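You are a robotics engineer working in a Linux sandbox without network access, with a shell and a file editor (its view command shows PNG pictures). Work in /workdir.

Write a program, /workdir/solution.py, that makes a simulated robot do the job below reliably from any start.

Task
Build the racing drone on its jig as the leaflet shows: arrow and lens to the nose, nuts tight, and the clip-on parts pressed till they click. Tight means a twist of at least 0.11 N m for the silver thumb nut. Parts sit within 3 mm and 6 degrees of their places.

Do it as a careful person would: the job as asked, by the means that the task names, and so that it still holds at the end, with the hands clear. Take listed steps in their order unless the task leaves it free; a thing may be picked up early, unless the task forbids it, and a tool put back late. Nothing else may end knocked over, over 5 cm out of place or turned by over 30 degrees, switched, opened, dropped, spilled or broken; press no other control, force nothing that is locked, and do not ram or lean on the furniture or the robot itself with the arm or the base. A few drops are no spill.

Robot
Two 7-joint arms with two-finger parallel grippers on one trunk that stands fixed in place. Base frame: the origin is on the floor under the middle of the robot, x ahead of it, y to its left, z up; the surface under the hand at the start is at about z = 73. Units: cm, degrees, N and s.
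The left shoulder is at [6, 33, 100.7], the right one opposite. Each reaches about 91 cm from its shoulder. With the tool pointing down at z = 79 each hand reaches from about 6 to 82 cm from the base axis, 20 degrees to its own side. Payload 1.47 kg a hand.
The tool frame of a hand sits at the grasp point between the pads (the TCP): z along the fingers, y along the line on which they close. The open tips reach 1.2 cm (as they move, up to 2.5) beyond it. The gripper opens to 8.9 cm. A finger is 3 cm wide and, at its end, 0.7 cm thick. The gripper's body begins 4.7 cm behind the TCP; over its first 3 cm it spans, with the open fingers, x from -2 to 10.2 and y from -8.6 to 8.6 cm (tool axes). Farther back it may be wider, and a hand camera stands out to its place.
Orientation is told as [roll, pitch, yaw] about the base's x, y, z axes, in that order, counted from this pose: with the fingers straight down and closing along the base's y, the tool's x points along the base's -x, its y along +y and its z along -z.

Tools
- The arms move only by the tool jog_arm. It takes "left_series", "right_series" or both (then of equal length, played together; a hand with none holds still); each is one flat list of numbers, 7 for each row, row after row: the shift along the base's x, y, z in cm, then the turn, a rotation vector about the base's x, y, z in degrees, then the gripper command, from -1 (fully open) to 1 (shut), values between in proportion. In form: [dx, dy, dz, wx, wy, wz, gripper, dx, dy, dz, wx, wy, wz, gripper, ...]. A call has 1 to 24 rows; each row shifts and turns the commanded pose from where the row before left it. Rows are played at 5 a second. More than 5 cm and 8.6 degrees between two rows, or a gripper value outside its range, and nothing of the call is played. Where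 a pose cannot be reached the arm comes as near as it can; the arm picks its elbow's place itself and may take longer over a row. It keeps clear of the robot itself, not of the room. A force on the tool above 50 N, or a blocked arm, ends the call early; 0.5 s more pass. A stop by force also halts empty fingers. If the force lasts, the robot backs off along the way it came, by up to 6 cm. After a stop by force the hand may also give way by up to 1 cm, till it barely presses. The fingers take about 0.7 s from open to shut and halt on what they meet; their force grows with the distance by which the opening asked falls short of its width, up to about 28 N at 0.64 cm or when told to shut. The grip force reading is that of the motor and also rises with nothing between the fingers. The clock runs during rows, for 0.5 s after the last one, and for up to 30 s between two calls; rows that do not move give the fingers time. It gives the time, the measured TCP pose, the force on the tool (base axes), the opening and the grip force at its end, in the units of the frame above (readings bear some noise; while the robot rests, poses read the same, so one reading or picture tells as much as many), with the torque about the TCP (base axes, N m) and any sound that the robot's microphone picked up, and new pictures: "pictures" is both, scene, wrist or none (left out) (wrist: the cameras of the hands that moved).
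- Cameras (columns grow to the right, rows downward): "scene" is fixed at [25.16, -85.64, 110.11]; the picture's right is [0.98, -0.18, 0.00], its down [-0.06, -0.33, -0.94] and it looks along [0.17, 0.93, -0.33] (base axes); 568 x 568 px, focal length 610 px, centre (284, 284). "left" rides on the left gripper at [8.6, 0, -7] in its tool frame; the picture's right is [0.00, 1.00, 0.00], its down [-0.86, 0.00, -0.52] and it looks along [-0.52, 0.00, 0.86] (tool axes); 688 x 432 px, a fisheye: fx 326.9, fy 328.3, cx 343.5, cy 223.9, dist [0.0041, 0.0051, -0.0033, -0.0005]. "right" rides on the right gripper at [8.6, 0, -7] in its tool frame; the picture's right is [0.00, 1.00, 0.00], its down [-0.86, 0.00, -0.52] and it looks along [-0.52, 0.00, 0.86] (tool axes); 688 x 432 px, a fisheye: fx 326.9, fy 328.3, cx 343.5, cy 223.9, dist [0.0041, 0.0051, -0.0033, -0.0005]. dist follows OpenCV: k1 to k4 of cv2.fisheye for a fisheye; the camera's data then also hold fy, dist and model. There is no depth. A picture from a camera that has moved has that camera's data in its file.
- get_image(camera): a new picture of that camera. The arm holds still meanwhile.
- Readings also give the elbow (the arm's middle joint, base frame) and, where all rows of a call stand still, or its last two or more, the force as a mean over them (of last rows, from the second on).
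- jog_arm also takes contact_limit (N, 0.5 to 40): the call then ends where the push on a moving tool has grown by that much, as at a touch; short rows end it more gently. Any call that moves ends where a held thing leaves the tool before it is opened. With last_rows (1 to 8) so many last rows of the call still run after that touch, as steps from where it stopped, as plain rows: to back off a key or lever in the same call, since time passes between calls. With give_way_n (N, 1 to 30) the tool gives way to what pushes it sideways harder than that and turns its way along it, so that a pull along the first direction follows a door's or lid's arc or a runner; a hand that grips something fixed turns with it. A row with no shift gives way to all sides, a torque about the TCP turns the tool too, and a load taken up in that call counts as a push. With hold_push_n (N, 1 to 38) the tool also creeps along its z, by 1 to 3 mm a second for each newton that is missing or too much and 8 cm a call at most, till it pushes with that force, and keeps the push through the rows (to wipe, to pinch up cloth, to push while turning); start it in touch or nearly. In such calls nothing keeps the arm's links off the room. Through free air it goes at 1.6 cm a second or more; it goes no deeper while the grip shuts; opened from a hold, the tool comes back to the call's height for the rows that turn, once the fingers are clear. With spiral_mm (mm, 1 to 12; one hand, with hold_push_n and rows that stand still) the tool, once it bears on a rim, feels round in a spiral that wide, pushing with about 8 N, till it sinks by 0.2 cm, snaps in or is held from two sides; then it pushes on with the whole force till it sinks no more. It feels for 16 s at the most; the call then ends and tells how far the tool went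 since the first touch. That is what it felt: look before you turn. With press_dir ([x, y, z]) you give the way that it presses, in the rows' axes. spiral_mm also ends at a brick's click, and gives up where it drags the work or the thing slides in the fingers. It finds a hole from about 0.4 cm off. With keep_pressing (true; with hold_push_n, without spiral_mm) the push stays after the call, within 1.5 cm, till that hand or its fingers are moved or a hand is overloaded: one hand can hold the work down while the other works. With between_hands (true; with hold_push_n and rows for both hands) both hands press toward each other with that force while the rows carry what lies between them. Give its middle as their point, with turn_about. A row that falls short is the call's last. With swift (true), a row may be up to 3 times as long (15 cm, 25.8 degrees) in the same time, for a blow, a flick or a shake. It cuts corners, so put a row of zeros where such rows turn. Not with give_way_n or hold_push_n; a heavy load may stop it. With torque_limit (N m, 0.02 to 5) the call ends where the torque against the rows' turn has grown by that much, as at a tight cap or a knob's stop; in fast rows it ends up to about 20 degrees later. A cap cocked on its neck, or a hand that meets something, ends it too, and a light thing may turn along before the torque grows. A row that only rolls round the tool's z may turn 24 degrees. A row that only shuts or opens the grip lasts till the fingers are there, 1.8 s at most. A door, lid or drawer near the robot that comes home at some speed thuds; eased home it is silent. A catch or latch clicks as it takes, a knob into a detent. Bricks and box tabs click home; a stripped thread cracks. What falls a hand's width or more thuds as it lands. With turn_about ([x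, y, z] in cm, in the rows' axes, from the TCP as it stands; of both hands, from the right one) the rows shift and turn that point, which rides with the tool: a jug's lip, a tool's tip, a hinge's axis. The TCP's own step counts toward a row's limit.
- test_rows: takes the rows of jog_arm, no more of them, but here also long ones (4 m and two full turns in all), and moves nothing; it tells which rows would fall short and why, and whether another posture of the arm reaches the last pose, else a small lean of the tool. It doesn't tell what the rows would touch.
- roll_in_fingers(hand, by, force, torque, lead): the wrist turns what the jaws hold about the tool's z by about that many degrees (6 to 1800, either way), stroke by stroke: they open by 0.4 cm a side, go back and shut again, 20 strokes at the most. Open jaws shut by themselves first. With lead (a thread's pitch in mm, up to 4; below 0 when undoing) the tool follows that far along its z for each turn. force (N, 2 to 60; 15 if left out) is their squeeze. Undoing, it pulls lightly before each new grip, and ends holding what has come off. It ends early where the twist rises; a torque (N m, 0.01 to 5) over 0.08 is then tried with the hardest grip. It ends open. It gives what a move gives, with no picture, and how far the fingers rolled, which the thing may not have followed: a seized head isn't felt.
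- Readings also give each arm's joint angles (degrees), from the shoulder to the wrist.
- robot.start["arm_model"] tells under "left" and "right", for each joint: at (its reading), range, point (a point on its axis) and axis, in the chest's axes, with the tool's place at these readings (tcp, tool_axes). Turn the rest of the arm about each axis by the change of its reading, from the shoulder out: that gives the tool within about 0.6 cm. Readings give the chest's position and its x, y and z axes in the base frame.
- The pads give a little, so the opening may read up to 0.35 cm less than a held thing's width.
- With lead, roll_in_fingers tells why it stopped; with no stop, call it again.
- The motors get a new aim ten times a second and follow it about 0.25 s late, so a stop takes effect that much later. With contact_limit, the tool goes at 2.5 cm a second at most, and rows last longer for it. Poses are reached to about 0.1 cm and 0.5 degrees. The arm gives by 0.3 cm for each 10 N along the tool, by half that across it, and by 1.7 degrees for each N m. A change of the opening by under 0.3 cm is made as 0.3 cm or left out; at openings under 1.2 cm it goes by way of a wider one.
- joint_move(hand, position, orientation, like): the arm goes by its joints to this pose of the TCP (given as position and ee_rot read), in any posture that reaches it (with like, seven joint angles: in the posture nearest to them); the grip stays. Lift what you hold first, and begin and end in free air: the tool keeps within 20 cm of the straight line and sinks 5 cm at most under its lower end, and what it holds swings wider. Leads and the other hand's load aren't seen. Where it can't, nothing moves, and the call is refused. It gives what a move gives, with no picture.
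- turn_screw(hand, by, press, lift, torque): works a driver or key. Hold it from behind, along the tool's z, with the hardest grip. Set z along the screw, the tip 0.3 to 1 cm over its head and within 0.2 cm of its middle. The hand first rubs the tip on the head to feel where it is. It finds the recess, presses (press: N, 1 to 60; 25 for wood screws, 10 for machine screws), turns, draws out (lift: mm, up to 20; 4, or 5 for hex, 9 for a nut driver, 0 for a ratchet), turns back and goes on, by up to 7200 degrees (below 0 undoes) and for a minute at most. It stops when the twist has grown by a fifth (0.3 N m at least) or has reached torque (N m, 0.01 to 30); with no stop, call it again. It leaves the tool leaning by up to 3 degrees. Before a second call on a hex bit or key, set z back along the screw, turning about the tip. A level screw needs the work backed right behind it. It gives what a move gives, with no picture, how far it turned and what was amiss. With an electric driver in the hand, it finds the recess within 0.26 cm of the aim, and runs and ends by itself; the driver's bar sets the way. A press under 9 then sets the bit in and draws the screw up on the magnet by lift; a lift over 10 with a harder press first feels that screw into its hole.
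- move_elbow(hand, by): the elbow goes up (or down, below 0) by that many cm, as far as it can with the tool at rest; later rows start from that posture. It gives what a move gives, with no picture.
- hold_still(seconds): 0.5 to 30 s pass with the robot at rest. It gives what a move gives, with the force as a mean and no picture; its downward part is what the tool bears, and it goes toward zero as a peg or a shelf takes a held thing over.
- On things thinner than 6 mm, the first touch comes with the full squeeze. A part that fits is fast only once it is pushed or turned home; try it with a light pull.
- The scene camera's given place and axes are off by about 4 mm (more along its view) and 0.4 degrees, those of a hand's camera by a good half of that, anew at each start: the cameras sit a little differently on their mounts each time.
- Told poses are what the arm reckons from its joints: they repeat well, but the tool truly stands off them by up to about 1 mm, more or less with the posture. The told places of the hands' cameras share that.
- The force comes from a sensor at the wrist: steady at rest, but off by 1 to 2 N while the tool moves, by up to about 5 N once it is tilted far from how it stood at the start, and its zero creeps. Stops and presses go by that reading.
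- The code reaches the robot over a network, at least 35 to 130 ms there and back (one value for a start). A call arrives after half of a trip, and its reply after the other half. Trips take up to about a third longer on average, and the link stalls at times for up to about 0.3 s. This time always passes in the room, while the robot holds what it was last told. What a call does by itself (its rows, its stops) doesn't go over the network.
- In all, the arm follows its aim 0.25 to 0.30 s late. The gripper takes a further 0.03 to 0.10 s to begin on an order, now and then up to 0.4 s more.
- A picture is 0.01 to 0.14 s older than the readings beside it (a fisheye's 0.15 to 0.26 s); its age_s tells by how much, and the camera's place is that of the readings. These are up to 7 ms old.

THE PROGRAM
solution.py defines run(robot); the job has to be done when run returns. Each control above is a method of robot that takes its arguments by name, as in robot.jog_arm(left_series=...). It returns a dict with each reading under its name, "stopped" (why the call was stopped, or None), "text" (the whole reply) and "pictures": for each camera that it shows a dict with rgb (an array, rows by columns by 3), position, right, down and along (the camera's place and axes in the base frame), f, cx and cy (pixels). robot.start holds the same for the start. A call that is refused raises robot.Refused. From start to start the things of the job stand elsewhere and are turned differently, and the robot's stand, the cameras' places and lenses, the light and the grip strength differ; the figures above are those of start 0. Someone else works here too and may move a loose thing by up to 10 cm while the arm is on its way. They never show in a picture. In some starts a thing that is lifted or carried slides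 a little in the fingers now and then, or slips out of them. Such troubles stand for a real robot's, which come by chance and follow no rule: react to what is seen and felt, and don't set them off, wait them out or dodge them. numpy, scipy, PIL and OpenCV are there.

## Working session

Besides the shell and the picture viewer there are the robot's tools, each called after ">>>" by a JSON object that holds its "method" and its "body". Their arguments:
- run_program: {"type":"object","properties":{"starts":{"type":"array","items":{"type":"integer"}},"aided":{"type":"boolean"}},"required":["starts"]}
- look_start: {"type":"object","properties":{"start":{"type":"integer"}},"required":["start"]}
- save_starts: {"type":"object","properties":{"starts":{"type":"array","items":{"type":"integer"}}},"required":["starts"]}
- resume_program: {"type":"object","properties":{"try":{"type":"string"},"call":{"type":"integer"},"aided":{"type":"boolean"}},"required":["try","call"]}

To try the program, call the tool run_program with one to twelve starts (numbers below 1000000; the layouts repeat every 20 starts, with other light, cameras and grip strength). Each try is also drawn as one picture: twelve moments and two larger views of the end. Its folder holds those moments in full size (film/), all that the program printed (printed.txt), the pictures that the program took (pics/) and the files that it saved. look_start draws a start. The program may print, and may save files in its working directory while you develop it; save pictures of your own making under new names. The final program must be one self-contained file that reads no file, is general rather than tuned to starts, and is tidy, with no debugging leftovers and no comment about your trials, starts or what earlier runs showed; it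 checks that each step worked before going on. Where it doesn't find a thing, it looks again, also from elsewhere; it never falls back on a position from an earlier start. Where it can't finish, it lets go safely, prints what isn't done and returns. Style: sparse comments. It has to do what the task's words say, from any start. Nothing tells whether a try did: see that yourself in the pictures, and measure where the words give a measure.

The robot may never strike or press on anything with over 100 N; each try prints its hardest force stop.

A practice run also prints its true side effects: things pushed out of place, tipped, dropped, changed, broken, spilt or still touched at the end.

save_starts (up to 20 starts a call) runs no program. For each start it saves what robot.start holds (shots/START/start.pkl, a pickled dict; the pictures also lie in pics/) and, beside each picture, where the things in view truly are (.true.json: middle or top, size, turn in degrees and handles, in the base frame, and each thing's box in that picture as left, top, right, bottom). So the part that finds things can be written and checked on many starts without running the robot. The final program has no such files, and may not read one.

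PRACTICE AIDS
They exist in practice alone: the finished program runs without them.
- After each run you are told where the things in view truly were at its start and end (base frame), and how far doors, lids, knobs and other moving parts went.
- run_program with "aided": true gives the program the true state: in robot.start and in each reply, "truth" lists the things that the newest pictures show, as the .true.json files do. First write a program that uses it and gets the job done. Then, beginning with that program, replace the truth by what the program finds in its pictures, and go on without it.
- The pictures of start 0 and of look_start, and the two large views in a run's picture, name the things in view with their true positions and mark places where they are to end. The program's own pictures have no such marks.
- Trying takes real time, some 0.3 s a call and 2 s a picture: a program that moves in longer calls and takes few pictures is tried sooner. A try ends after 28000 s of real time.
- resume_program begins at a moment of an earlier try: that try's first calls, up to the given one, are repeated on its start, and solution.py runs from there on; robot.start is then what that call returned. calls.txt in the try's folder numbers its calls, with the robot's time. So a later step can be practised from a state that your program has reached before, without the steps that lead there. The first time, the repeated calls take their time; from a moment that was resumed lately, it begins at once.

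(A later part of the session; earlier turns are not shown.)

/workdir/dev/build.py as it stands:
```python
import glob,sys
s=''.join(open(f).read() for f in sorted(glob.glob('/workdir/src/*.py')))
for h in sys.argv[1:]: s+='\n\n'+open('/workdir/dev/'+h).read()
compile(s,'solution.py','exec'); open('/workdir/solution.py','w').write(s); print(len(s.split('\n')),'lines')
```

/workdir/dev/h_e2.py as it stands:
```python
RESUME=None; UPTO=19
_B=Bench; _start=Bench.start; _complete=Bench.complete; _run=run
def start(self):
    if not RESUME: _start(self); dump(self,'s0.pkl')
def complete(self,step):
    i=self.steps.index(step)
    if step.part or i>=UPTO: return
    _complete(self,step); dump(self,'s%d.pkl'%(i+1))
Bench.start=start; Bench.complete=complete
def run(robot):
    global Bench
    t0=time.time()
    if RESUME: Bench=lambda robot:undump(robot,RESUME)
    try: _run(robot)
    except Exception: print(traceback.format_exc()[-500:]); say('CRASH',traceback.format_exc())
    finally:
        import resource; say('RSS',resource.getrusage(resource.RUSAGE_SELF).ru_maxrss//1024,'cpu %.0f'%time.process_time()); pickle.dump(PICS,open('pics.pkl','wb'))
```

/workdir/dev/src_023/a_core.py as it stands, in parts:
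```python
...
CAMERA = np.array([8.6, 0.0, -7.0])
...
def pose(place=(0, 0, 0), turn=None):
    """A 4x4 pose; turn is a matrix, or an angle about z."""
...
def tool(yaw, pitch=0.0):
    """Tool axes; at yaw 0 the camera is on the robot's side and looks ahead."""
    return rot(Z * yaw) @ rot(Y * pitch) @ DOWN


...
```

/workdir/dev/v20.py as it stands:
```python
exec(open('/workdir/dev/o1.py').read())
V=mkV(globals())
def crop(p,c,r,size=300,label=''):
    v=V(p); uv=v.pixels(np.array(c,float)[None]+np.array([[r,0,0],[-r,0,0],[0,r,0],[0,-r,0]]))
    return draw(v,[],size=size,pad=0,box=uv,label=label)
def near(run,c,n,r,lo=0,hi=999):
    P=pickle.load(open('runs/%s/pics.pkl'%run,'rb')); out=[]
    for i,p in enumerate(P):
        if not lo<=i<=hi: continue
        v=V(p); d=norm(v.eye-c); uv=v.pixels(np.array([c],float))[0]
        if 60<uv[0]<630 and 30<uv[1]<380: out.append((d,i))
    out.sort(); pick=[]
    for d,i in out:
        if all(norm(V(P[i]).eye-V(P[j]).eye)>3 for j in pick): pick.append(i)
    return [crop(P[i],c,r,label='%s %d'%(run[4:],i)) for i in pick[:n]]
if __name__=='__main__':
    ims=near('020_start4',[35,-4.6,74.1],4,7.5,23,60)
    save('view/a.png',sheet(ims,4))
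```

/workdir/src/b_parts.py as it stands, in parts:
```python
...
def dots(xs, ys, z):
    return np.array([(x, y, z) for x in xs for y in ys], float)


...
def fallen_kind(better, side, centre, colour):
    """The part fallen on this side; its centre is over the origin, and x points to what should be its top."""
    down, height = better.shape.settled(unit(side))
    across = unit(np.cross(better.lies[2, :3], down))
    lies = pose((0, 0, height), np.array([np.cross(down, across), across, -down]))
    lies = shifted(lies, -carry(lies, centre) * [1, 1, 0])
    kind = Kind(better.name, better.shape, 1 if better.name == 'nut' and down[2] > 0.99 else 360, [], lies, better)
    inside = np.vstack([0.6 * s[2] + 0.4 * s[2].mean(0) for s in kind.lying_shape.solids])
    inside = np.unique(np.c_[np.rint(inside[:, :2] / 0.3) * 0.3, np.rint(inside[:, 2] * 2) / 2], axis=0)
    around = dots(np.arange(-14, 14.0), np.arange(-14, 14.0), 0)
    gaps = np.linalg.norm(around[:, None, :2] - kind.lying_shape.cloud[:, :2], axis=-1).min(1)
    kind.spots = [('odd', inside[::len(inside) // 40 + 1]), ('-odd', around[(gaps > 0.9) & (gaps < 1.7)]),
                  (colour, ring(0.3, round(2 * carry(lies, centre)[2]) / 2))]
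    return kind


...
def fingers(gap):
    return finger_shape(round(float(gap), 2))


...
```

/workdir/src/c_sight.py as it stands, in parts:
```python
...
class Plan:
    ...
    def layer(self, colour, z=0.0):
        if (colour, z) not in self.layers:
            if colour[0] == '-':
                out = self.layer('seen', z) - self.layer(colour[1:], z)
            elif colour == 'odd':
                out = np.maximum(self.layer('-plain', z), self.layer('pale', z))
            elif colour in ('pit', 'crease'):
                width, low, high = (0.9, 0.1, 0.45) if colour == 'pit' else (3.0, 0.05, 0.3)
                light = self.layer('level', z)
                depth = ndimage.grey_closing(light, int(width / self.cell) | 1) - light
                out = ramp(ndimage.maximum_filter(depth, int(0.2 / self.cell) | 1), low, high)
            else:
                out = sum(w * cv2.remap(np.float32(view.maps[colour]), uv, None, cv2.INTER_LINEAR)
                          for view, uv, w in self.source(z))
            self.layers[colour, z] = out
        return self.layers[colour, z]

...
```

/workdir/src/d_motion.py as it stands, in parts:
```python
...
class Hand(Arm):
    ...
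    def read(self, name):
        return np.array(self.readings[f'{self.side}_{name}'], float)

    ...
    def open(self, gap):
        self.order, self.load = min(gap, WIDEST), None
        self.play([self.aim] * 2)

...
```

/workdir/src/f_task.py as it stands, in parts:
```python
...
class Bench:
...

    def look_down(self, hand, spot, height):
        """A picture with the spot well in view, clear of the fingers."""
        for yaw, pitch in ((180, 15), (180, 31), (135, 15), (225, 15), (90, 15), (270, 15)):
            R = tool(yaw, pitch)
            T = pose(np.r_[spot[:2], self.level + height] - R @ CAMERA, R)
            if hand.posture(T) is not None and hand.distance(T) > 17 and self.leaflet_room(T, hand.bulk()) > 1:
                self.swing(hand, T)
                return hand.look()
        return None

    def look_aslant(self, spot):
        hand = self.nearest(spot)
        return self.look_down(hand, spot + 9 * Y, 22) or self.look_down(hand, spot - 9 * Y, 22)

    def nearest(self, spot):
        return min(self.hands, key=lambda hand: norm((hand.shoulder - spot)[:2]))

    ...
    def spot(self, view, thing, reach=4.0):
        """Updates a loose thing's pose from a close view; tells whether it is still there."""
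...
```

```bash
cd /workdir; cat dev/v32.py; cat dev/u.py; grep -n "deck" runs/030_start2/log.txt | tail -30 | cut -c1-200
```

```text
exec(open('/workdir/dev/v20.py').read().split("if __name__")[0])
Bench.note=lambda s,w,*a: print('  ',w,key(a[0].kind),a[0].place,'%.1f'%yaw_of(a[0].lying),['%s:%.2f/%.2f'%(key(o[1].kind)[-2:],o[0],o[1].score) for o in a[2][1:]]) if w=='spot' else None
K=rests('deck',True)[2]; ims=[]; print(K.lies,[(c,len(p)) for c,p in K.spots])
for run,idx,pl in (('030_start2',(79,),[33.1,-40.3]),('030_start13',(133,),[52.2,-30.9])):
    P=pickle.load(open('runs/%s/pics.pkl'%run,'rb')); b=undump(None,'runs/%s/s0.pkl'%run); b.upset={'deck'}
    for i in idx:
        v=V(P[i]); c=[]
        for dx,dy,y in product((-1,0,1),(-1,0,1),(90.,-90.)):
            t=Thing(K,pose([pl[0]+dx,pl[1]+dy,b.level],y)@K.lies); c.append((b.refine(v,t,.8),t))
        s,t=max(c,key=lambda x:x[0]); print(run,i,s,t.place,yaw_of(t.lying),v.eye)
        plan=Plan([v],b.level,t.place,14,.12)
        for col,pts in K.spots:
            q=carry(t.lying,pts); cells=np.rint((q[:,:2]-plan.xy[0,0])/.12).astype(int); print(col,np.mean([plan.layer(col,z)[a,c_] for (a,c_),z in zip(cells,pts[:,2])]))
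        print([(round(x.score,2),x.place[:2],round(yaw_of(x.lying))) for x in plan.find(K)][:3])
        ims.append(draw(v,[Outline(v,K.shape,t.T,[],400)],size=450,pad=40,label=str(i)))
save('view/a.png',sheet(ims,2))
import sys,re,glob
for d in sorted(glob.glob('runs/%s_start%s'%(sys.argv[1],sys.argv[2] if len(sys.argv)>2 else '*'))):
    print('==',d); last={}; out=[]; pic=0; call=0
    for l in open(d+'/log.txt'):
        m=re.match(r'(\d+) pic (\d+)',l)
        if m: pic=int(m[2]); call=int(m[1])
        m=re.match(r'  truth (.*) \[(.*)\] yaw (\S+) tilt (\S+)',l)
        if m:
            k=(m[1],tuple(round(float(x)) for x in m[2].split(',')[:2]),round(float(m[4])/10))
            if k not in last: last[k]=1; out.append(' t:%s[%s]%s'%(m[1].split()[-1],m[2].replace(' ',''),m[4]))
        elif l.startswith('# UPSET'): out.append('\np%d '%pic+' '.join(l.split()[2:4]))
        elif l.startswith('# NOW'): out.append(' NOW '+l[6:].strip().replace(' True',''))
        elif l.startswith('# fetch'): w=l.split('[')[0].split(); out.append(' f(%s %s %s p%d)'%(w[-3][0],w[-2],l.split()[-1][0],pic))
        elif l.startswith(('# TROUBLE','# CRASH','# NO WAY')): out.append(' !'+l[2:].strip().replace('TROUBLE ','')[:34]+'@c%d'%call)
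    print(''.join(out))
1183:  truth drone top deck [33.1, -40.3, 76.6] yaw -179.0 tilt 70
1186:  truth drone top deck [33.1, -40.3, 76.6] yaw -179.0 tilt 70
1189:  truth drone top deck [33.1, -40.3, 76.6] yaw -179.0 tilt 70
1192:  truth drone top deck [33.1, -40.3, 76.6] yaw -179.0 tilt 70
1196:  truth drone top deck [33.1, -40.3, 76.6] yaw -179.0 tilt 70
1199:  truth drone top deck [33.1, -40.3, 76.6] yaw -179.0 tilt 70
1202:  truth drone top deck [33.1, -40.3, 76.6] yaw -179.0 tilt 70
1205:  truth drone top deck [33.1, -40.3, 76.6] yaw -179.0 tilt 70
1224:  refine deck 0.68 sup 0.35 [ 33.03 -39.73  72.99] 88.0
1227:  truth drone top deck [33.1, -40.3, 76.6] yaw -179.0 tilt 70
1228:# spot deck#1 score 0.17 sup 0.31 [ 31.89 -37.96  72.99] 105.6 1:0.31/0.17 2:0.11/0.23
1232:  truth drone top deck [33.1, -40.3, 76.6] yaw -179.0 tilt 70
1233:# spot deck#1 score 0.30 sup 0.28 [19.09 -8.   72.99] -172.5 1:0.28/0.30 2:0.11/1.00 3:0.12/0.36
1237:  truth drone top deck [33.1, -40.3, 76.6] yaw -179.0 tilt 70
1238:# spot deck#2 score 1.00 sup 0.08 [ 23.69 -43.26  72.99] 97.5 2:0.08/1.00
1242:  truth drone top deck [33.1, -40.3, 76.6] yaw -179.0 tilt 70
1243:# spot deck#1 score 0.43 sup 0.26 [ 33.62 -61.68  72.99] 90.0 1:0.26/0.43 2:0.14/1.00 3:0.14/0.18
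1248:  truth drone top deck [33.1, -40.3, 76.6] yaw -179.0 tilt 70
1249:# spot deck#1 score 0.14 sup 0.22 [26.94 70.26 72.99] 90.0 1:0.22/0.14 2:0.06/1.00 3:0.11/0.12
1254:  truth drone top deck [33.1, -40.3, 76.6] yaw -179.0 tilt 70
1257:  truth drone top deck [33.1, -40.3, 76.6] yaw -179.0 tilt 70
1260:  truth drone top deck [33.1, -40.3, 76.6] yaw -179.0 tilt 70
1263:  truth drone top deck [33.1, -40.3, 76.6] yaw -179.0 tilt 70
1267:  truth drone top deck [33.1, -40.3, 76.6] yaw -179.0 tilt 70
1270:  truth drone top deck [33.1, -40.3, 76.6] yaw -179.0 tilt 70
1273:  truth drone top deck [33.1, -40.3, 76.6] yaw -179.0 tilt 70
1276:  truth drone top deck [33.1, -40.3, 76.6] yaw -179.0 tilt 70
1279:  truth drone top deck [33.1, -40.3, 76.6] yaw -179.0 tilt 70
1282:  truth drone top deck [33.1, -40.3, 76.6] yaw -179.0 tilt 70
1300:  refine deck 0.75 sup 0.35 [ 33.35 -39.97  72.99] 100.2
```

```bash
cd /workdir; python dev/build.py h_base.py h_t0.py h_t3.py; grep -nE "^[0-9]+ pic|spot deck|fetch" runs/030_start2/log.txt | awk -F: '$1>1120 && $1<1232' | cut -c1-130 | head -30; timeout 300 python dev/v32.py
```

```text
2070 lines
1122:582 pic 190
1125:584 pic 191
1128:586 pic 192
1132:589 pic 193
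1135:591 pic 194
1138:593 pic 195
1141:595 pic 196
1144:597 pic 197
1147:599 pic 198
1171:602 pic 199
1173:# spot deck#1 score 0.20 sup 0.30 [ 31.87 -37.89  72.99] 104.5 1:0.30/0.20 2:0.13/0.24
1182:609 pic 200
1185:611 pic 201
1188:613 pic 202
1191:615 pic 203
1195:618 pic 204
1198:620 pic 205
1201:622 pic 206
1204:624 pic 207
1226:626 pic 208
1228:# spot deck#1 score 0.17 sup 0.31 [ 31.89 -37.96  72.99] 105.6 1:0.31/0.17 2:0.11/0.23
1231:629 pic 209
[[ 0.34  0.    0.94 -1.85]
 [-0.    1.    0.    0.  ]
 [-0.94 -0.    0.34  2.96]
 [ 0.    0.    0.    1.  ]] [('odd', 38), ('-odd', 23), ('dark', 8)]
030_start2 79 0.7325620783026007 [ 33.06 -39.99  73.  ] 90.57257297980956 [ 32.76 -27.7   94.39]
odd 0.42105263
-odd 0.3478261
dark 0.0
[(0.49, array([ 31.5 , -37.95]), -22), (0.46, array([ 32.1 , -36.39]), -30), (0.44, array([ 30.78, -39.51]), -38)]
030_start13 133 0.726789092104901 [ 52.17 -30.57  73.02] 88.98221546683793 [ 52.08 -18.19  94.67]
odd 0.9994149
-odd 0.47826087
dark 1.0
[(0.68, array([ 52.17, -29.37]), -75), (0.59, array([ 52.53, -30.93]), -173), (0.54, array([ 54.09, -29.73]), -128)]
```

View /workdir/view/a.png

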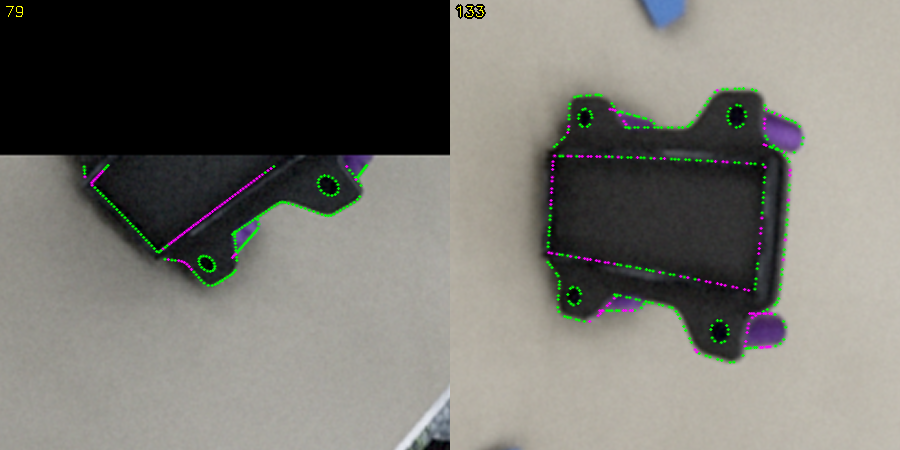

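```bash
cd /workdir; cat dev/v23.py; cat dev/v20.py; python - <<'E'
import re
p='src/c_sight.py'; s=open(p).read()
s=s.replace("""            elif colour in ('pit', 'crease'):""","""            elif colour == 'clear':
                out = np.maximum(self.layer('-odd'), self.layer('-odd', z))
            elif colour in ('pit', 'crease'):""")
open(p,'w').write(s)
p='src/b_parts.py'; s=open(p).read()
s=s.replace("""    around = dots(np.arange(-14, 14.0), np.arange(-14, 14.0), 0)
""","""    around = dots(np.arange(-14, 14.0), np.arange(-14, 14.0), inside[:, 2].max())
""").replace("('-odd', around[(gaps > 0.9) & (gaps < 1.7)])","('clear', around[(gaps > 0.9) & (gaps < 1.7)])")
open(p,'w').write(s)
E
python dev/build.py h_base.py h_t0.py h_t3.py; sed -i 's/(79,)/(199,208)/' dev/v32.py; timeout 300 python dev/v32.py
```

```text
exec(open('/workdir/dev/v20.py').read().split("if __name__")[0])
import collections
NAMES={'silver thumb nut':'nut','orange camera pod':'camera pod','drone top deck':'deck','red motor arm':'red arm','blue motor arm':'blue arm'}
want=sys.argv[1].split(',')
for n in want: print([(key(k),round(float(np.degrees(np.arccos(k.lies[2,2]))))) for k in rests(n,True)])
res=collections.defaultdict(list); LAST=[]
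Bench.note=lambda s,w,*a:LAST.append(a) if w=='spot' else None
for st in (0,2,4,16):
    run='runs/020_start%d/'%st; P=pickle.load(open(run+'pics.pkl','rb')); b=undump(None,run+'s0.pkl'); b.upset=set(want); seen=[]
    for i,p in enumerate(P):
        if i<20 or p['gap']<8: continue
        v=V(p)
        for x in p.get('truth',[]):
            n=NAMES.get(x['name'])
            if n not in want or 'centre' not in x: continue
            c=np.array(x['centre']); uv=v.pixels(c[None])[0]; d=v.eye-c; tilt=x.get('tilt',0)
            if norm(d)>(27 if tilt>5 else 24) or not(200<uv[0]<490 and 60<uv[1]<330): continue
            if n=="nut" and tilt==90 and st==4 and i>75: continue
            if any(norm(c-a)<1 and norm(v.eye-e)<2 for a,e in seen): continue
            seen.append((c,v.eye))
            k=rests(n)[0]; t=Thing(k,pose(np.r_[c[:2],b.level])); t.T=shifted(t.T,(c-t.middle)*[1,1,0])
            b.spot(v,t); o=LAST[-1][2][1:]
            print(st,i,n,'tilt',tilt,'obl %.0f d %.0f'%(np.degrees(np.arccos(d[2]/norm(d))),norm(d)),'->',key(t.kind),' '.join('%s:%.2f'%(key(a[1].kind).split('#')[-1][:3],a[0]) for a in o))
exec(open('/workdir/dev/o1.py').read())
V=mkV(globals())
def crop(p,c,r,size=300,label=''):
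    v=V(p); uv=v.pixels(np.array(c,float)[None]+np.array([[r,0,0],[-r,0,0],[0,r,0],[0,-r,0]]))
    return draw(v,[],size=size,pad=0,box=uv,label=label)
def near(run,c,n,r,lo=0,hi=999):
    P=pickle.load(open('runs/%s/pics.pkl'%run,'rb')); out=[]
    for i,p in enumerate(P):
        if not lo<=i<=hi: continue
        v=V(p); d=norm(v.eye-c); uv=v.pixels(np.array([c],float))[0]
        if 60<uv[0]<630 and 30<uv[1]<380: out.append((d,i))
    out.sort(); pick=[]
    for d,i in out:
        if all(norm(V(P[i]).eye-V(P[j]).eye)>3 for j in pick): pick.append(i)
    return [crop(P[i],c,r,label='%s %d'%(run[4:],i)) for i in pick[:n]]
if __name__=='__main__':
    ims=near('020_start4',[35,-4.6,74.1],4,7.5,23,60)
    save('view/a.png',sheet(ims,4))
2072 lines
[[ 0.34  0.    0.94 -1.85]
 [-0.    1.    0.    0.  ]
 [-0.94 -0.    0.34  2.96]
 [ 0.    0.    0.    1.  ]] [('odd', 38), ('clear', 23), ('dark', 8)]
030_start2 199 0.7805591356991853 [ 33.13 -39.96  72.99] 90.88349492540831 [ 33.04 -30.84  94.44]
odd 0.39473686
clear 0.4402174
dark 0.0
[(0.45, array([ 33.13, -36.36]), -90), (0.34, array([ 31.57, -35.76]), -135), (0.33, array([ 34.69, -35.76]), -38)]
030_start2 208 0.6964774963887765 [ 33.13 -39.97  72.99] 90.73541919913275 [ 32.8  -30.48  94.44]
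odd 0.39473686
clear 0.39130434
dark 0.0
[(0.43, array([ 32.89, -35.89]), -83), (0.33, array([ 34.45, -36.25]), -98), (0.31, array([ 31.21, -35.77]), -135)]
030_start13 133 0.726789092104901 [ 52.17 -30.57  73.02] 88.98221546683793 [ 52.08 -18.19  94.67]
odd 0.9994149
clear 0.82608694
dark 1.0
[(0.89, array([ 52.05, -29.97]), 90), (0.79, array([ 51.81, -28.29]), -68), (0.78, array([ 50.37, -30.45]), -45)]
```

```bash
cd /workdir; python - <<'E'
p='src/f_task.py'; s=open(p).read()
s=s.replace('''    def look_down(self, hand, spot, height):
        """A picture with the spot well in view, clear of the fingers."""
        for yaw, pitch in ((180, 15), (180, 31), (135, 15), (225, 15), (90, 15), (270, 15)):
            R = tool(yaw, pitch)
            T = pose(np.r_[spot[:2], self.level + height] - R @ CAMERA, R)
''','''    def look_down(self, hand, spot, height, asides=(0,)):
        """A picture with the spot well in view, clear of the fingers; the camera may stand aside of it."""
        turns = (180, 15), (180, 31), (135, 15), (225, 15), (90, 15), (270, 15)
        for (yaw, pitch), aside in product(turns, asides):
            R = tool(yaw, pitch)
            T = pose(np.r_[spot[:2], self.level + height] - R @ (CAMERA + aside * Y), R)
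''')
s=s.replace('''        hand = self.nearest(spot)
        return self.look_down(hand, spot + 9 * Y, 22) or self.look_down(hand, spot - 9 * Y, 22)
''','''        return self.look_down(self.nearest(spot), spot, 22, (9, -9))
''')
open(p,'w').write(s)
E
python dev/build.py h_base.py h_t0.py h_t3.py; timeout 550 python dev/v23.py "nut,camera pod,deck,red arm,blue arm" 2>&1 | awk '{print}' | cut -c1-150 | head -70
```

```text
2072 lines
```

```bash
cd /workdir; (timeout 1500 python -u dev/v23.py "nut,camera pod,deck,red arm,blue arm" > dev/o3.txt 2>&1 &) ; sleep 2; echo started
```

```text
started
```

>>> {"method": "run_program", "body": {"starts": [2,13,7], "aided": true}}

```text
start 2: the program ran to its end; ended at 852 s after 393 calls; force stops 0; side effects: none; picture: runs/031_start2/film.png
truly, at the start (base frame, cm): red motor arm middle [26.4, 17.0, 74.5], turned -64.0 degrees; blue motor arm middle [25.1, -20.7, 74.5], turned -79.0 degrees; red motor arm middle [28.5, 33.2, 74.5], turned 87.0 degrees; blue motor arm middle [34.3, -15.5, 74.5], turned -92.0 degrees; gold clamp plate middle [52.1, 26.6, 74.3], turned -68.0 degrees; green speed board middle [41.4, 29.9, 73.4], turned -108.0 degrees; purple flight board middle [35.3, 19.0, 73.4], turned -32.0 degrees; drone top deck middle [45.8, -14.9, 74.7], turned 89.0 degrees; orange camera pod middle [34.4, 36.6, 74.3], turned -15.0 degrees; green antenna mount middle [25.9, -4.1, 73.9], turned -138.0 degrees; silver thumb nut middle [35.2, -25.0, 73.6], turned -179.0 degrees; silver thumb nut middle [47.7, 15.4, 73.6], turned 157.0 degrees; silver thumb nut middle [25.4, -11.3, 73.6], turned 163.0 degrees; silver thumb nut middle [61.1, -7.8, 73.6], turned -17.0 degrees; yellow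 clip-in battery middle [60.4, 11.5, 74.6], turned 9.0 degrees; red quick-release propeller middle [35.6, 51.6, 73.8], turned 106.0 degrees
truly, at the end (base frame, cm): red motor arm middle [26.4, 17.0, 74.5], turned -64.0 degrees; blue motor arm middle [25.1, -20.7, 74.5], turned -79.0 degrees; red motor arm middle [28.5, 33.2, 74.5], turned 87.0 degrees; blue motor arm middle [34.3, -15.5, 74.5], turned -92.0 degrees; gold clamp plate middle [52.1, 26.6, 74.3], turned -68.0 degrees; green speed board middle [29.9, -8.9, 73.4], turned 165.0 degrees; purple flight board middle [51.0, 17.4, 73.4], turned 1.0 degrees; drone top deck middle [49.2, -14.4, 74.7], turned 0.0 degrees; orange camera pod middle [34.4, 36.6, 74.3], turned -15.0 degrees; green antenna mount middle [25.9, -4.1, 73.9], turned -138.0 degrees; silver thumb nut middle [35.2, -25.0, 73.6], turned -179.0 degrees; silver thumb nut middle [47.7, 15.4, 73.6], turned 157.0 degrees; silver thumb nut middle [25.4, -11.3, 73.6], turned 163.0 degrees; silver thumb nut middle [61.1, -7.8, 73.6], turned -17.0 degrees; yellow clip-in battery middle [65.2, 31.3, 74.6], turned -89.0 degrees; red quick-release propeller middle [35.6, 51.6, 73.8], turned 106.0 degrees

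start 13: the program ran to its end; ended at 696 s after 338 calls; force stops 0; side effects: none; picture: runs/031_start13/film.png
truly, at the start (base frame, cm): red motor arm middle [30.4, 35.0, 74.5], turned 67.0 degrees; blue motor arm middle [31.6, -5.7, 74.5], turned -82.0 degrees; red motor arm middle [47.8, 31.5, 74.5], turned 74.0 degrees; blue motor arm middle [38.8, -8.0, 74.5], turned -88.0 degrees; gold clamp plate middle [59.6, 36.2, 74.3], turned -95.0 degrees; green speed board middle [28.4, 10.5, 73.4], turned -18.0 degrees; purple flight board middle [62.7, 23.7, 73.4], turned -81.0 degrees; drone top deck middle [54.5, -3.2, 74.7], turned -72.0 degrees; orange camera pod middle [37.7, 5.3, 74.3], turned 79.0 degrees; green antenna mount middle [28.6, 5.1, 73.9], turned -128.0 degrees; silver thumb nut middle [65.9, -3.7, 73.6], turned -176.0 degrees; silver thumb nut middle [44.1, -0.5, 73.6], turned 67.0 degrees; silver thumb nut middle [44.6, -6.6, 73.6], turned -128.0 degrees; silver thumb nut middle [65.5, 1.4, 73.6], turned -74.0 degrees; yellow clip-in battery middle [31.3, 23.9, 74.6], turned 50.0 degrees; red quick-release propeller middle [46.5, 55.6, 73.8], turned -114.0 degrees
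truly, at the end (base frame, cm): red motor arm middle [30.4, 35.0, 74.5], turned 67.0 degrees; blue motor arm middle [31.6, -5.7, 74.5], turned -82.0 degrees; red motor arm middle [47.8, 31.5, 74.5], turned 74.0 degrees; blue motor arm middle [38.8, -8.0, 74.5], turned -88.0 degrees; gold clamp plate middle [59.6, 36.2, 74.3], turned -95.0 degrees; green speed board middle [53.3, 26.8, 73.4], turned 48.0 degrees; purple flight board middle [51.1, 43.0, 73.4], turned 178.0 degrees; drone top deck middle [49.2, -17.8, 74.7], turned 0.0 degrees; orange camera pod middle [37.7, 5.3, 74.3], turned 79.0 degrees; green antenna mount middle [28.6, 5.1, 73.9], turned -129.0 degrees; silver thumb nut middle [65.9, -3.7, 73.6], turned -176.0 degrees; silver thumb nut middle [44.1, -0.5, 73.6], turned 67.0 degrees; silver thumb nut middle [44.6, -6.6, 73.6], turned -128.0 degrees; silver thumb nut middle [65.5, 1.4, 73.6], turned -74.0 degrees; yellow clip-in battery middle [58.7, 47.2, 74.6], turned 89.0 degrees; red quick-release propeller middle [46.5, 55.6, 73.8], turned -114.0 degrees

start 7: the program ran to its end; ended at 1030 s after 519 calls; force stops 0; side effects: none; picture: runs/031_start7/film.png
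truly, at the start (base frame, cm): red motor arm middle [30.0, 30.9, 74.5], turned -108.0 degrees; blue motor arm middle [29.8, -3.5, 74.5], turned -81.0 degrees; red motor arm middle [39.2, 27.9, 74.5], turned -117.0 degrees; blue motor arm middle [43.2, -7.1, 74.5], turned -180.0 degrees; gold clamp plate middle [54.2, 26.0, 74.3], turned -89.0 degrees; green speed board middle [64.6, 22.9, 73.4], turned 68.0 degrees; purple flight board middle [63.9, 1.5, 73.4], turned 23.0 degrees; drone top deck middle [39.1, -15.1, 74.7], turned -161.0 degrees; orange camera pod middle [30.1, 17.5, 74.3], turned 97.0 degrees; green antenna mount middle [53.4, -3.4, 73.9], turned -6.0 degrees; silver thumb nut middle [58.2, -11.6, 73.6], turned -36.0 degrees; silver thumb nut middle [64.9, -20.8, 73.6], turned -96.0 degrees; silver thumb nut middle [66.5, -15.7, 73.6], turned 53.0 degrees; silver thumb nut middle [63.0, -7.0, 73.6], turned -156.0 degrees; yellow clip-in battery middle [53.5, 38.5, 74.6], turned 161.0 degrees; red quick-release propeller middle [33.2, 49.6, 73.8], turned -179.0 degrees
truly, at the end (base frame, cm): red motor arm middle [30.0, 30.9, 74.5], turned -108.0 degrees; blue motor arm middle [29.8, -3.5, 74.5], turned -81.0 degrees; red motor arm middle [39.2, 27.9, 74.5], turned -117.0 degrees; blue motor arm middle [43.2, -7.1, 74.5], turned -180.0 degrees; gold clamp plate middle [54.2, 26.0, 74.3], turned -89.0 degrees; green speed board middle [63.1, 32.2, 73.4], turned 69.0 degrees; purple flight board middle [33.2, 4.8, 73.4], turned -135.0 degrees; drone top deck middle [52.5, 40.0, 74.7], turned -135.0 degrees; orange camera pod middle [30.1, 17.5, 74.3], turned 97.0 degrees; green antenna mount middle [53.4, -3.4, 73.9], turned -6.0 degrees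; silver thumb nut middle [58.2, -11.6, 73.6], turned -36.0 degrees; silver thumb nut middle [64.9, -20.8, 73.6], turned -96.0 degrees; silver thumb nut middle [66.5, -15.7, 73.6], turned 53.0 degrees; silver thumb nut middle [63.0, -7.0, 73.6], turned -156.0 degrees; yellow clip-in battery middle [45.6, 30.7, 74.6], turned -44.0 degrees; red quick-release propeller middle [33.2, 49.6, 73.8], turned -179.0 degrees
```

```bash
cd /workdir; python dev/u.py 031 | cut -c1-700; wc -l dev/o3.txt; awk '{print}' dev/o3.txt | cut -c1-130 | head -60
```

```text
== runs/031_start13

p32 battery -32 t:battery[41.6,41.3,74.4]90 NOW battery#2 f(b left T p42) NOW battery
p47 speed board t:board[39.6,64.8,73.4]180 NOW speed board#1 f(b left T p56) NOW speed board
p61 flight board t:board[41.0,39.3,73.4]180 NOW flight board#1 f(b left T p71) NOW flight board
p76 deck 56 t:deck[49.0,-19.3,74.7]180 NOW deck#3 f(d right T p86) t:deck[52.6,-33.9,76.6]70 NOW deck#2 f(d right T p89) NOW deck
== runs/031_start2

p22 battery -32 t:battery[49.1,53.1,74.4]90 NOW battery#2 f(b left T p32) NOW battery
p37 speed board t:board[59.2,14.0,73.4]180 NOW speed board#1 f(b left F p47) t:board[52.5,17.6,73.4]180 NOW speed board#1 f(b left T p50) NOW speed board
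p55 flight board t:board[58.2,15.0,73.4]180 NOW flight board#1 f(b left F p66) !the grip on the flight board is am@c233 NOW flight board#1 f(b left F p78) t:board[57.1,8.1,73.4]180 t:board[52.5,17.6,73.4]180 NOW flight board#1 f(b left T p81) t:board[52.6,17.5,73.4]180 NOW flight board
p86 deck 56 t:deck[46.7,-30.0,74.7]180 NOW deck#3 f(d right T p96) t:deck[58.9,-5.0,76.6]70 NOW deck#2 f(d right T p99) NOW deck
== runs/031_start7

p32 battery -32 t:battery[46.8,48.4,74.4]90 NOW battery#2 False !lost@c143 NOW battery#2 f(b left T p74) NOW battery f(b left F p77) !CRASH Traceback (most recent call @c215 f(b left F p98) f(b left F p100) f(b left F p102) f(b left F p104) !CRASH Traceback (most recent call @c364
p146 deck 56 t:deck[50.1,46.4,74.7]180 NOW deck#3 f(d left T p166) t:deck[42.8,58.9,76.6]70 NOW deck#2 f(d left T p169) NOW deck
126 dev/o3.txt
[('nut', 0), ('nut#1', 48), ('nut#2', 90), ('nut#3', 180)]
[('camera pod', 0), ('camera pod#1', 90), ('camera pod#2', 90), ('camera pod#3', 52), ('camera pod#4', 90), ('camera pod#5', 180)]
[('deck', 0), ('deck#1', 86), ('deck#2', 70), ('deck#3', 180)]
[('red arm', 0), ('red arm#1', 94), ('red arm#2', 94)]
[('blue arm', 0), ('blue arm#1', 94), ('blue arm#2', 94)]
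0 21 red arm tilt 0 obl 22 d 22 -> red arm red:0.82 1:0.42 2:0.36
0 31 red arm tilt 0 obl 8 d 22 -> red arm red:0.91 1:0.36 2:0.35
0 32 nut tilt 0 obl 22 d 23 -> nut nut:0.95 1:0.77 2:0.50 3:0.70
0 41 camera pod tilt 0 obl 24 d 23 -> camera pod cam:0.94 1:0.57 2:0.62 3:0.44 4:0.49 5:0.71
0 51 camera pod tilt 0 obl 1 d 24 -> camera pod cam:0.87 1:0.55 2:0.59 3:0.45 4:0.35 5:0.85
0 52 nut tilt 0 obl 15 d 23 -> nut nut:0.93 1:0.65 2:0.57 3:0.72
0 53 blue arm tilt 0 obl 30 d 24 -> blue arm blu:0.82 1:0.28 2:0.43
0 53 nut tilt 0 obl 22 d 23 -> nut nut:0.99 1:0.75 2:0.55 3:0.75
0 53 nut tilt 0 obl 25 d 24 -> nut nut:0.97 1:0.68 2:0.61 3:0.71
0 63 nut tilt 180 obl 19 d 26 -> nut#3 nut:0.78 1:0.67 2:0.51 3:0.84
0 64 camera pod tilt 0 obl 21 d 23 -> camera pod cam:0.94 1:0.62 2:0.69 3:0.34 4:0.32 5:0.80
0 64 nut tilt 180 obl 0 d 22 -> nut#3 nut:0.91 1:0.50 2:0.49 3:1.00
0 65 camera pod tilt 0 obl 46 d 23 -> camera pod cam:0.87 1:0.48 2:0.56 3:0.36 4:0.40 5:0.63
0 65 nut tilt 180 obl 35 d 20 -> nut#3 nut:0.68 1:0.58 2:0.61 3:0.95
0 67 nut tilt 180 obl 35 d 20 -> nut#3 nut:0.55 1:0.64 2:0.57 3:0.91
0 69 camera pod tilt 0 obl 38 d 23 -> camera pod cam:0.91 1:0.55 2:0.49 3:0.39 4:0.41 5:0.63
0 69 nut tilt 180 obl 31 d 22 -> nut#3 nut:0.67 1:0.63 2:0.57 3:0.90
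0 71 nut tilt 180 obl 35 d 20 -> nut#3 nut:0.54 1:0.65 2:0.67 3:0.92
0 73 blue arm tilt 0 obl 22 d 22 -> blue arm blu:0.84 1:0.34 2:0.34
0 83 blue arm tilt 0 obl 9 d 22 -> blue arm blu:0.82 1:0.28 2:0.26
0 83 deck tilt 0 obl 19 d 22 -> deck dec:0.62 1:0.16 2:0.12 3:0.20
0 83 nut tilt 180 obl 32 d 26 -> nut#1 nut:0.52 1:0.63 2:0.48 3:0.62
0 95 deck tilt 70 obl 3 d 21 -> deck#2 dec:0.14 1:0.39 2:0.76 3:0.14
0 96 deck tilt 70 obl 4 d 19 -> deck#2 dec:0.14 1:0.41 2:0.65 3:0.15
0 97 deck tilt 70 obl 35 d 21 -> deck#2 dec:0.29 1:0.21 2:0.77 3:0.21
0 161 blue arm tilt 0 obl 8 d 24 -> blue arm blu:0.88 1:0.33 2:0.34
2 21 red arm tilt 0 obl 22 d 22 -> red arm red:0.75 1:0.33 2:0.37
2 31 red arm tilt 0 obl 9 d 21 -> red arm red:0.75 1:0.39 2:0.38
2 32 nut tilt 0 obl 22 d 23 -> nut nut:0.90 1:0.77 2:0.55 3:0.66
2 42 nut tilt 47 obl 2 d 22 -> nut#1 nut:0.37 1:0.95 2:0.48 3:0.36
2 42 nut tilt 0 obl 11 d 22 -> nut nut:0.89 1:0.55 2:0.53 3:0.80
2 43 blue arm tilt 0 obl 29 d 24 -> blue arm blu:0.80 1:0.43 2:0.28
2 43 nut tilt 47 obl 22 d 23 -> nut#1 nut:0.73 1:0.90 2:0.53 3:0.56
2 43 nut tilt 0 obl 10 d 22 -> nut nut:0.94 1:0.52 2:0.54 3:0.91
2 49 nut tilt 0 obl 0 d 22 -> nut nut:1.00 1:0.54 2:0.47 3:1.00
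2 50 camera pod tilt 0 obl 24 d 23 -> camera pod cam:0.97 1:0.58 2:0.56 3:0.40 4:0.47 5:0.74
2 60 camera pod tilt 50 obl 1 d 23 -> camera pod#3 cam:0.35 1:0.42 2:0.47 3:0.95 4:0.47 5:0.57
2 61 blue arm tilt 0 obl 20 d 22 -> blue arm blu:0.80 1:0.29 2:0.33
2 61 camera pod tilt 50 obl 3 d 21 -> camera pod#3 cam:0.34 1:0.47 2:0.47 3:0.87 4:0.40 5:0.38
2 61 nut tilt 0 obl 18 d 23 -> nut nut:0.99 1:0.67 2:0.56 3:0.79
2 62 nut tilt 0 obl 42 d 22 -> nut nut:0.96 1:0.42 2:0.70 3:0.64
2 73 nut tilt 0 obl 21 d 23 -> nut nut:0.91 1:0.61 2:0.54 3:0.62
2 84 nut tilt 90 obl 2 d 24 -> nut#2 nut:0.53 1:0.47 2:0.91 3:0.50
2 85 nut tilt 90 obl 1 d 22 -> nut#2 nut:0.39 1:0.45 2:0.84 3:0.38
2 86 nut tilt 90 obl 30 d 21 -> nut#2 nut:0.57 1:0.62 2:0.90 3:0.58
2 97 blue arm tilt 0 obl 22 d 22 -> blue arm blu:0.80 1:0.33 2:0.36
2 97 nut tilt 0 obl 26 d 23 -> nut nut:0.99 1:0.74 2:0.57 3:0.73
2 120 blue arm tilt 0 obl 9 d 22 -> blue arm blu:0.75 1:0.30 2:0.40
2 120 nut tilt 90 obl 23 d 24 -> nut#2 nut:0.47 1:0.60 2:0.81 3:0.52
2 121 red arm tilt 0 obl 21 d 22 -> red arm red:0.73 1:0.40 2:0.33
2 121 deck tilt 0 obl 22 d 22 -> deck dec:0.59 1:0.23 2:0.16 3:0.19
2 131 blue arm tilt 0 obl 11 d 23 -> blue arm blu:0.94 1:0.31 2:0.32
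2 133 deck tilt 70 obl 2 d 21 -> deck#2 1:0.32 2:0.63 3:0.15
2 133 camera pod tilt 50 obl 20 d 25 -> camera pod#3 cam:0.34 1:0.37 2:0.46 3:0.91 4:0.42 5:0.37
2 146 deck tilt 70 obl 11 d 21 -> deck#2 1:0.35 2:0.64 3:0.19
```

```bash
cd /workdir; grep -A12 "CRASH" runs/031_start7/log.txt | grep -E "CRASH|Error|line" | cut -c1-160; grep -E "spot batt|  let" runs/031_start7/log.txt | cut -c1-150 | awk '!s[$0]++' | tail -25; awk 'NR>5{t=$0; print}' dev/o3.txt | grep -v "tilt 0 " | cut -c1-110 | tail -32;  grep "tilt 0 " dev/o3.txt | grep "#"
```

```text
# CRASH Traceback (most recent call last):
  File "solution.py", line 2060, in run
  File "solution.py", line 2049, in board
  File "solution.py", line 2013, in tumble
  File "solution.py", line 1740, in move
  File "solution.py", line 1689, in pick
# CRASH Traceback (most recent call last):
  File "solution.py", line 2060, in run
  File "solution.py", line 2049, in board
  File "solution.py", line 1996, in recover
TypeError: unsupported operand type(s) for -: 'float' and 'NoneType'
  let 110 f0.95 [5.99 0.89]
  let 115 f0.91 [9.33 1.02]
  let 115 f0.91 [9.35 1.03]
  let 115 f0.91 [9.32 1.01]
  let 115 f0.91 [9.36 1.03]
  let 115 f0.90 [9.55 1.  ]
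# spot battery score 0.63 sup 1.12 [45.61 30.78 72.99] 46.3 battery:1.12/0.63 1:0.35/0.72 2:0.87/0.63
  let 123 f0.99 [7.35 0.96]
  let 129 f0.95 [5.71 0.77]
  let 134 f0.91 [9.4  0.89]
  let 134 f0.91 [9.42 0.89]
  let 134 f0.91 [9.37 0.89]
  let 134 f0.91 [9.5  0.88]
  let 134 f0.91 [9.43 0.89]
  let 134 f0.90 [9.58 0.9 ]
# spot battery score 0.63 sup 1.16 [45.61 30.73 72.99] 46.4 battery:1.16/0.63 1:0.31/0.70 2:0.91/0.63
  let 142 f0.99 [6.96 0.87]
  let 150 f0.95 [4.98 0.81]
  let 155 f0.91 [9.26 0.93]
  let 155 f0.91 [9.27 0.93]
  let 155 f0.91 [9.26 0.92]
  let 155 f0.91 [9.28 0.92]
  let 155 f0.90 [8.99 0.9 ]
# spot battery score 0.64 sup 1.11 [45.58 30.76 72.99] 46.2 battery:1.11/0.64 1:0.37/0.73 2:0.85/0.64
  let 163 f0.99 [6.83 0.94]
2 152 camera pod tilt 50 obl 22 d 23 -> camera pod#3 cam:0.33 1:0.38 2:0.43 3:0.93 4:0.44 5:0.42
2 153 deck tilt 70 obl 35 d 21 -> deck dec:0.27 1:0.21 2:0.24 3:0.22
2 153 camera pod tilt 50 obl 43 d 27 -> camera pod#3 cam:0.38 1:0.31 2:0.45 3:0.79 4:0.41 5:0.48
4 31 red arm tilt 90 obl 9 d 24 -> red arm#2 red:0.30 1:0.27 2:0.51
4 55 red arm tilt 90 obl 13 d 24 -> red arm#2 red:0.30 1:0.24 2:0.45
4 55 nut tilt 90 obl 2 d 24 -> nut#2 nut:0.54 1:0.41 2:0.92 3:0.48
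4 57 red arm tilt 90 obl 3 d 24 -> red arm#2 red:0.26 1:0.19 2:0.42
4 57 nut tilt 90 obl 13 d 25 -> nut#2 1:0.40 2:0.62 3:0.36
4 70 nut tilt 90 obl 10 d 25 -> nut#2 nut:0.30 1:0.43 2:0.81 3:0.37
4 73 red arm tilt 90 obl 13 d 22 -> red arm#2 red:0.28 1:0.34 2:0.49
4 73 nut tilt 90 obl 15 d 23 -> nut#2 nut:0.38 1:0.41 2:0.73 3:0.39
4 74 nut tilt 90 obl 45 d 23 -> nut#1 nut:0.33 1:0.57 2:0.56 3:0.48
4 98 red arm tilt 90 obl 5 d 22 -> red arm#2 red:0.25 1:0.25 2:0.59
4 101 red arm tilt 90 obl 38 d 20 -> red arm#2 red:0.46 1:0.25 2:0.67
4 111 red arm tilt 90 obl 19 d 25 -> red arm#2 red:0.31 1:0.34 2:0.65
4 123 red arm tilt 90 obl 14 d 25 -> red arm#2 red:0.31 1:0.37 2:0.59
4 126 red arm tilt 90 obl 16 d 22 -> red arm red:0.37 1:0.26 2:0.33
4 239 red arm tilt 90 obl 27 d 24 -> red arm#2 red:0.31 1:0.22 2:0.54
4 272 deck tilt 70 obl 8 d 21 -> deck#2 dec:0.19 1:0.38 2:0.53 3:0.14
4 273 deck tilt 70 obl 2 d 21 -> deck#2 dec:0.18 1:0.36 2:0.67 3:0.18
4 288 red arm tilt 90 obl 33 d 26 -> red arm#2 red:0.27 1:0.27 2:0.64
4 288 deck tilt 70 obl 3 d 19 -> deck#2 dec:0.19 1:0.30 2:0.68 3:0.12
4 289 deck tilt 70 obl 35 d 21 -> deck#2 dec:0.32 1:0.15 2:0.75 3:0.21
4 299 deck tilt 70 obl 10 d 22 -> deck#2 dec:0.17 1:0.38 2:0.65 3:0.13
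4 314 deck tilt 70 obl 11 d 22 -> deck#2 1:0.48 2:0.77 3:0.15
4 327 red arm tilt 90 obl 12 d 24 -> red arm#2 red:0.34 1:0.32 2:0.47
4 341 red arm tilt 90 obl 16 d 25 -> red arm#2 red:0.29 1:0.29 2:0.65
16 61 nut tilt 180 obl 1 d 25 -> nut nut:0.99 1:0.60 2:0.61 3:1.00
16 73 nut tilt 180 obl 1 d 23 -> nut nut:1.00 1:0.56 2:0.58 3:1.00
16 156 deck tilt 70 obl 9 d 22 -> deck#2 dec:0.26 1:0.40 2:0.64 3:0.27
16 157 deck tilt 70 obl 6 d 22 -> deck#2 1:0.40 2:0.64 3:0.17
16 169 deck tilt 70 obl 5 d 22 -> deck#2 dec:0.26 1:0.38 2:0.67 3:0.17
```

```bash
cd /workdir; python dev/build.py h_base.py h_e2.py; rm -rf dev/src_032; cp -r src dev/src_032; cp solution.py dev/sol_032.py; df -h /workdir | tail -1; du -sh runs
```

```text
1994 lines
/dev/vda        252G   15G   68G  18% /
13G	runs
```

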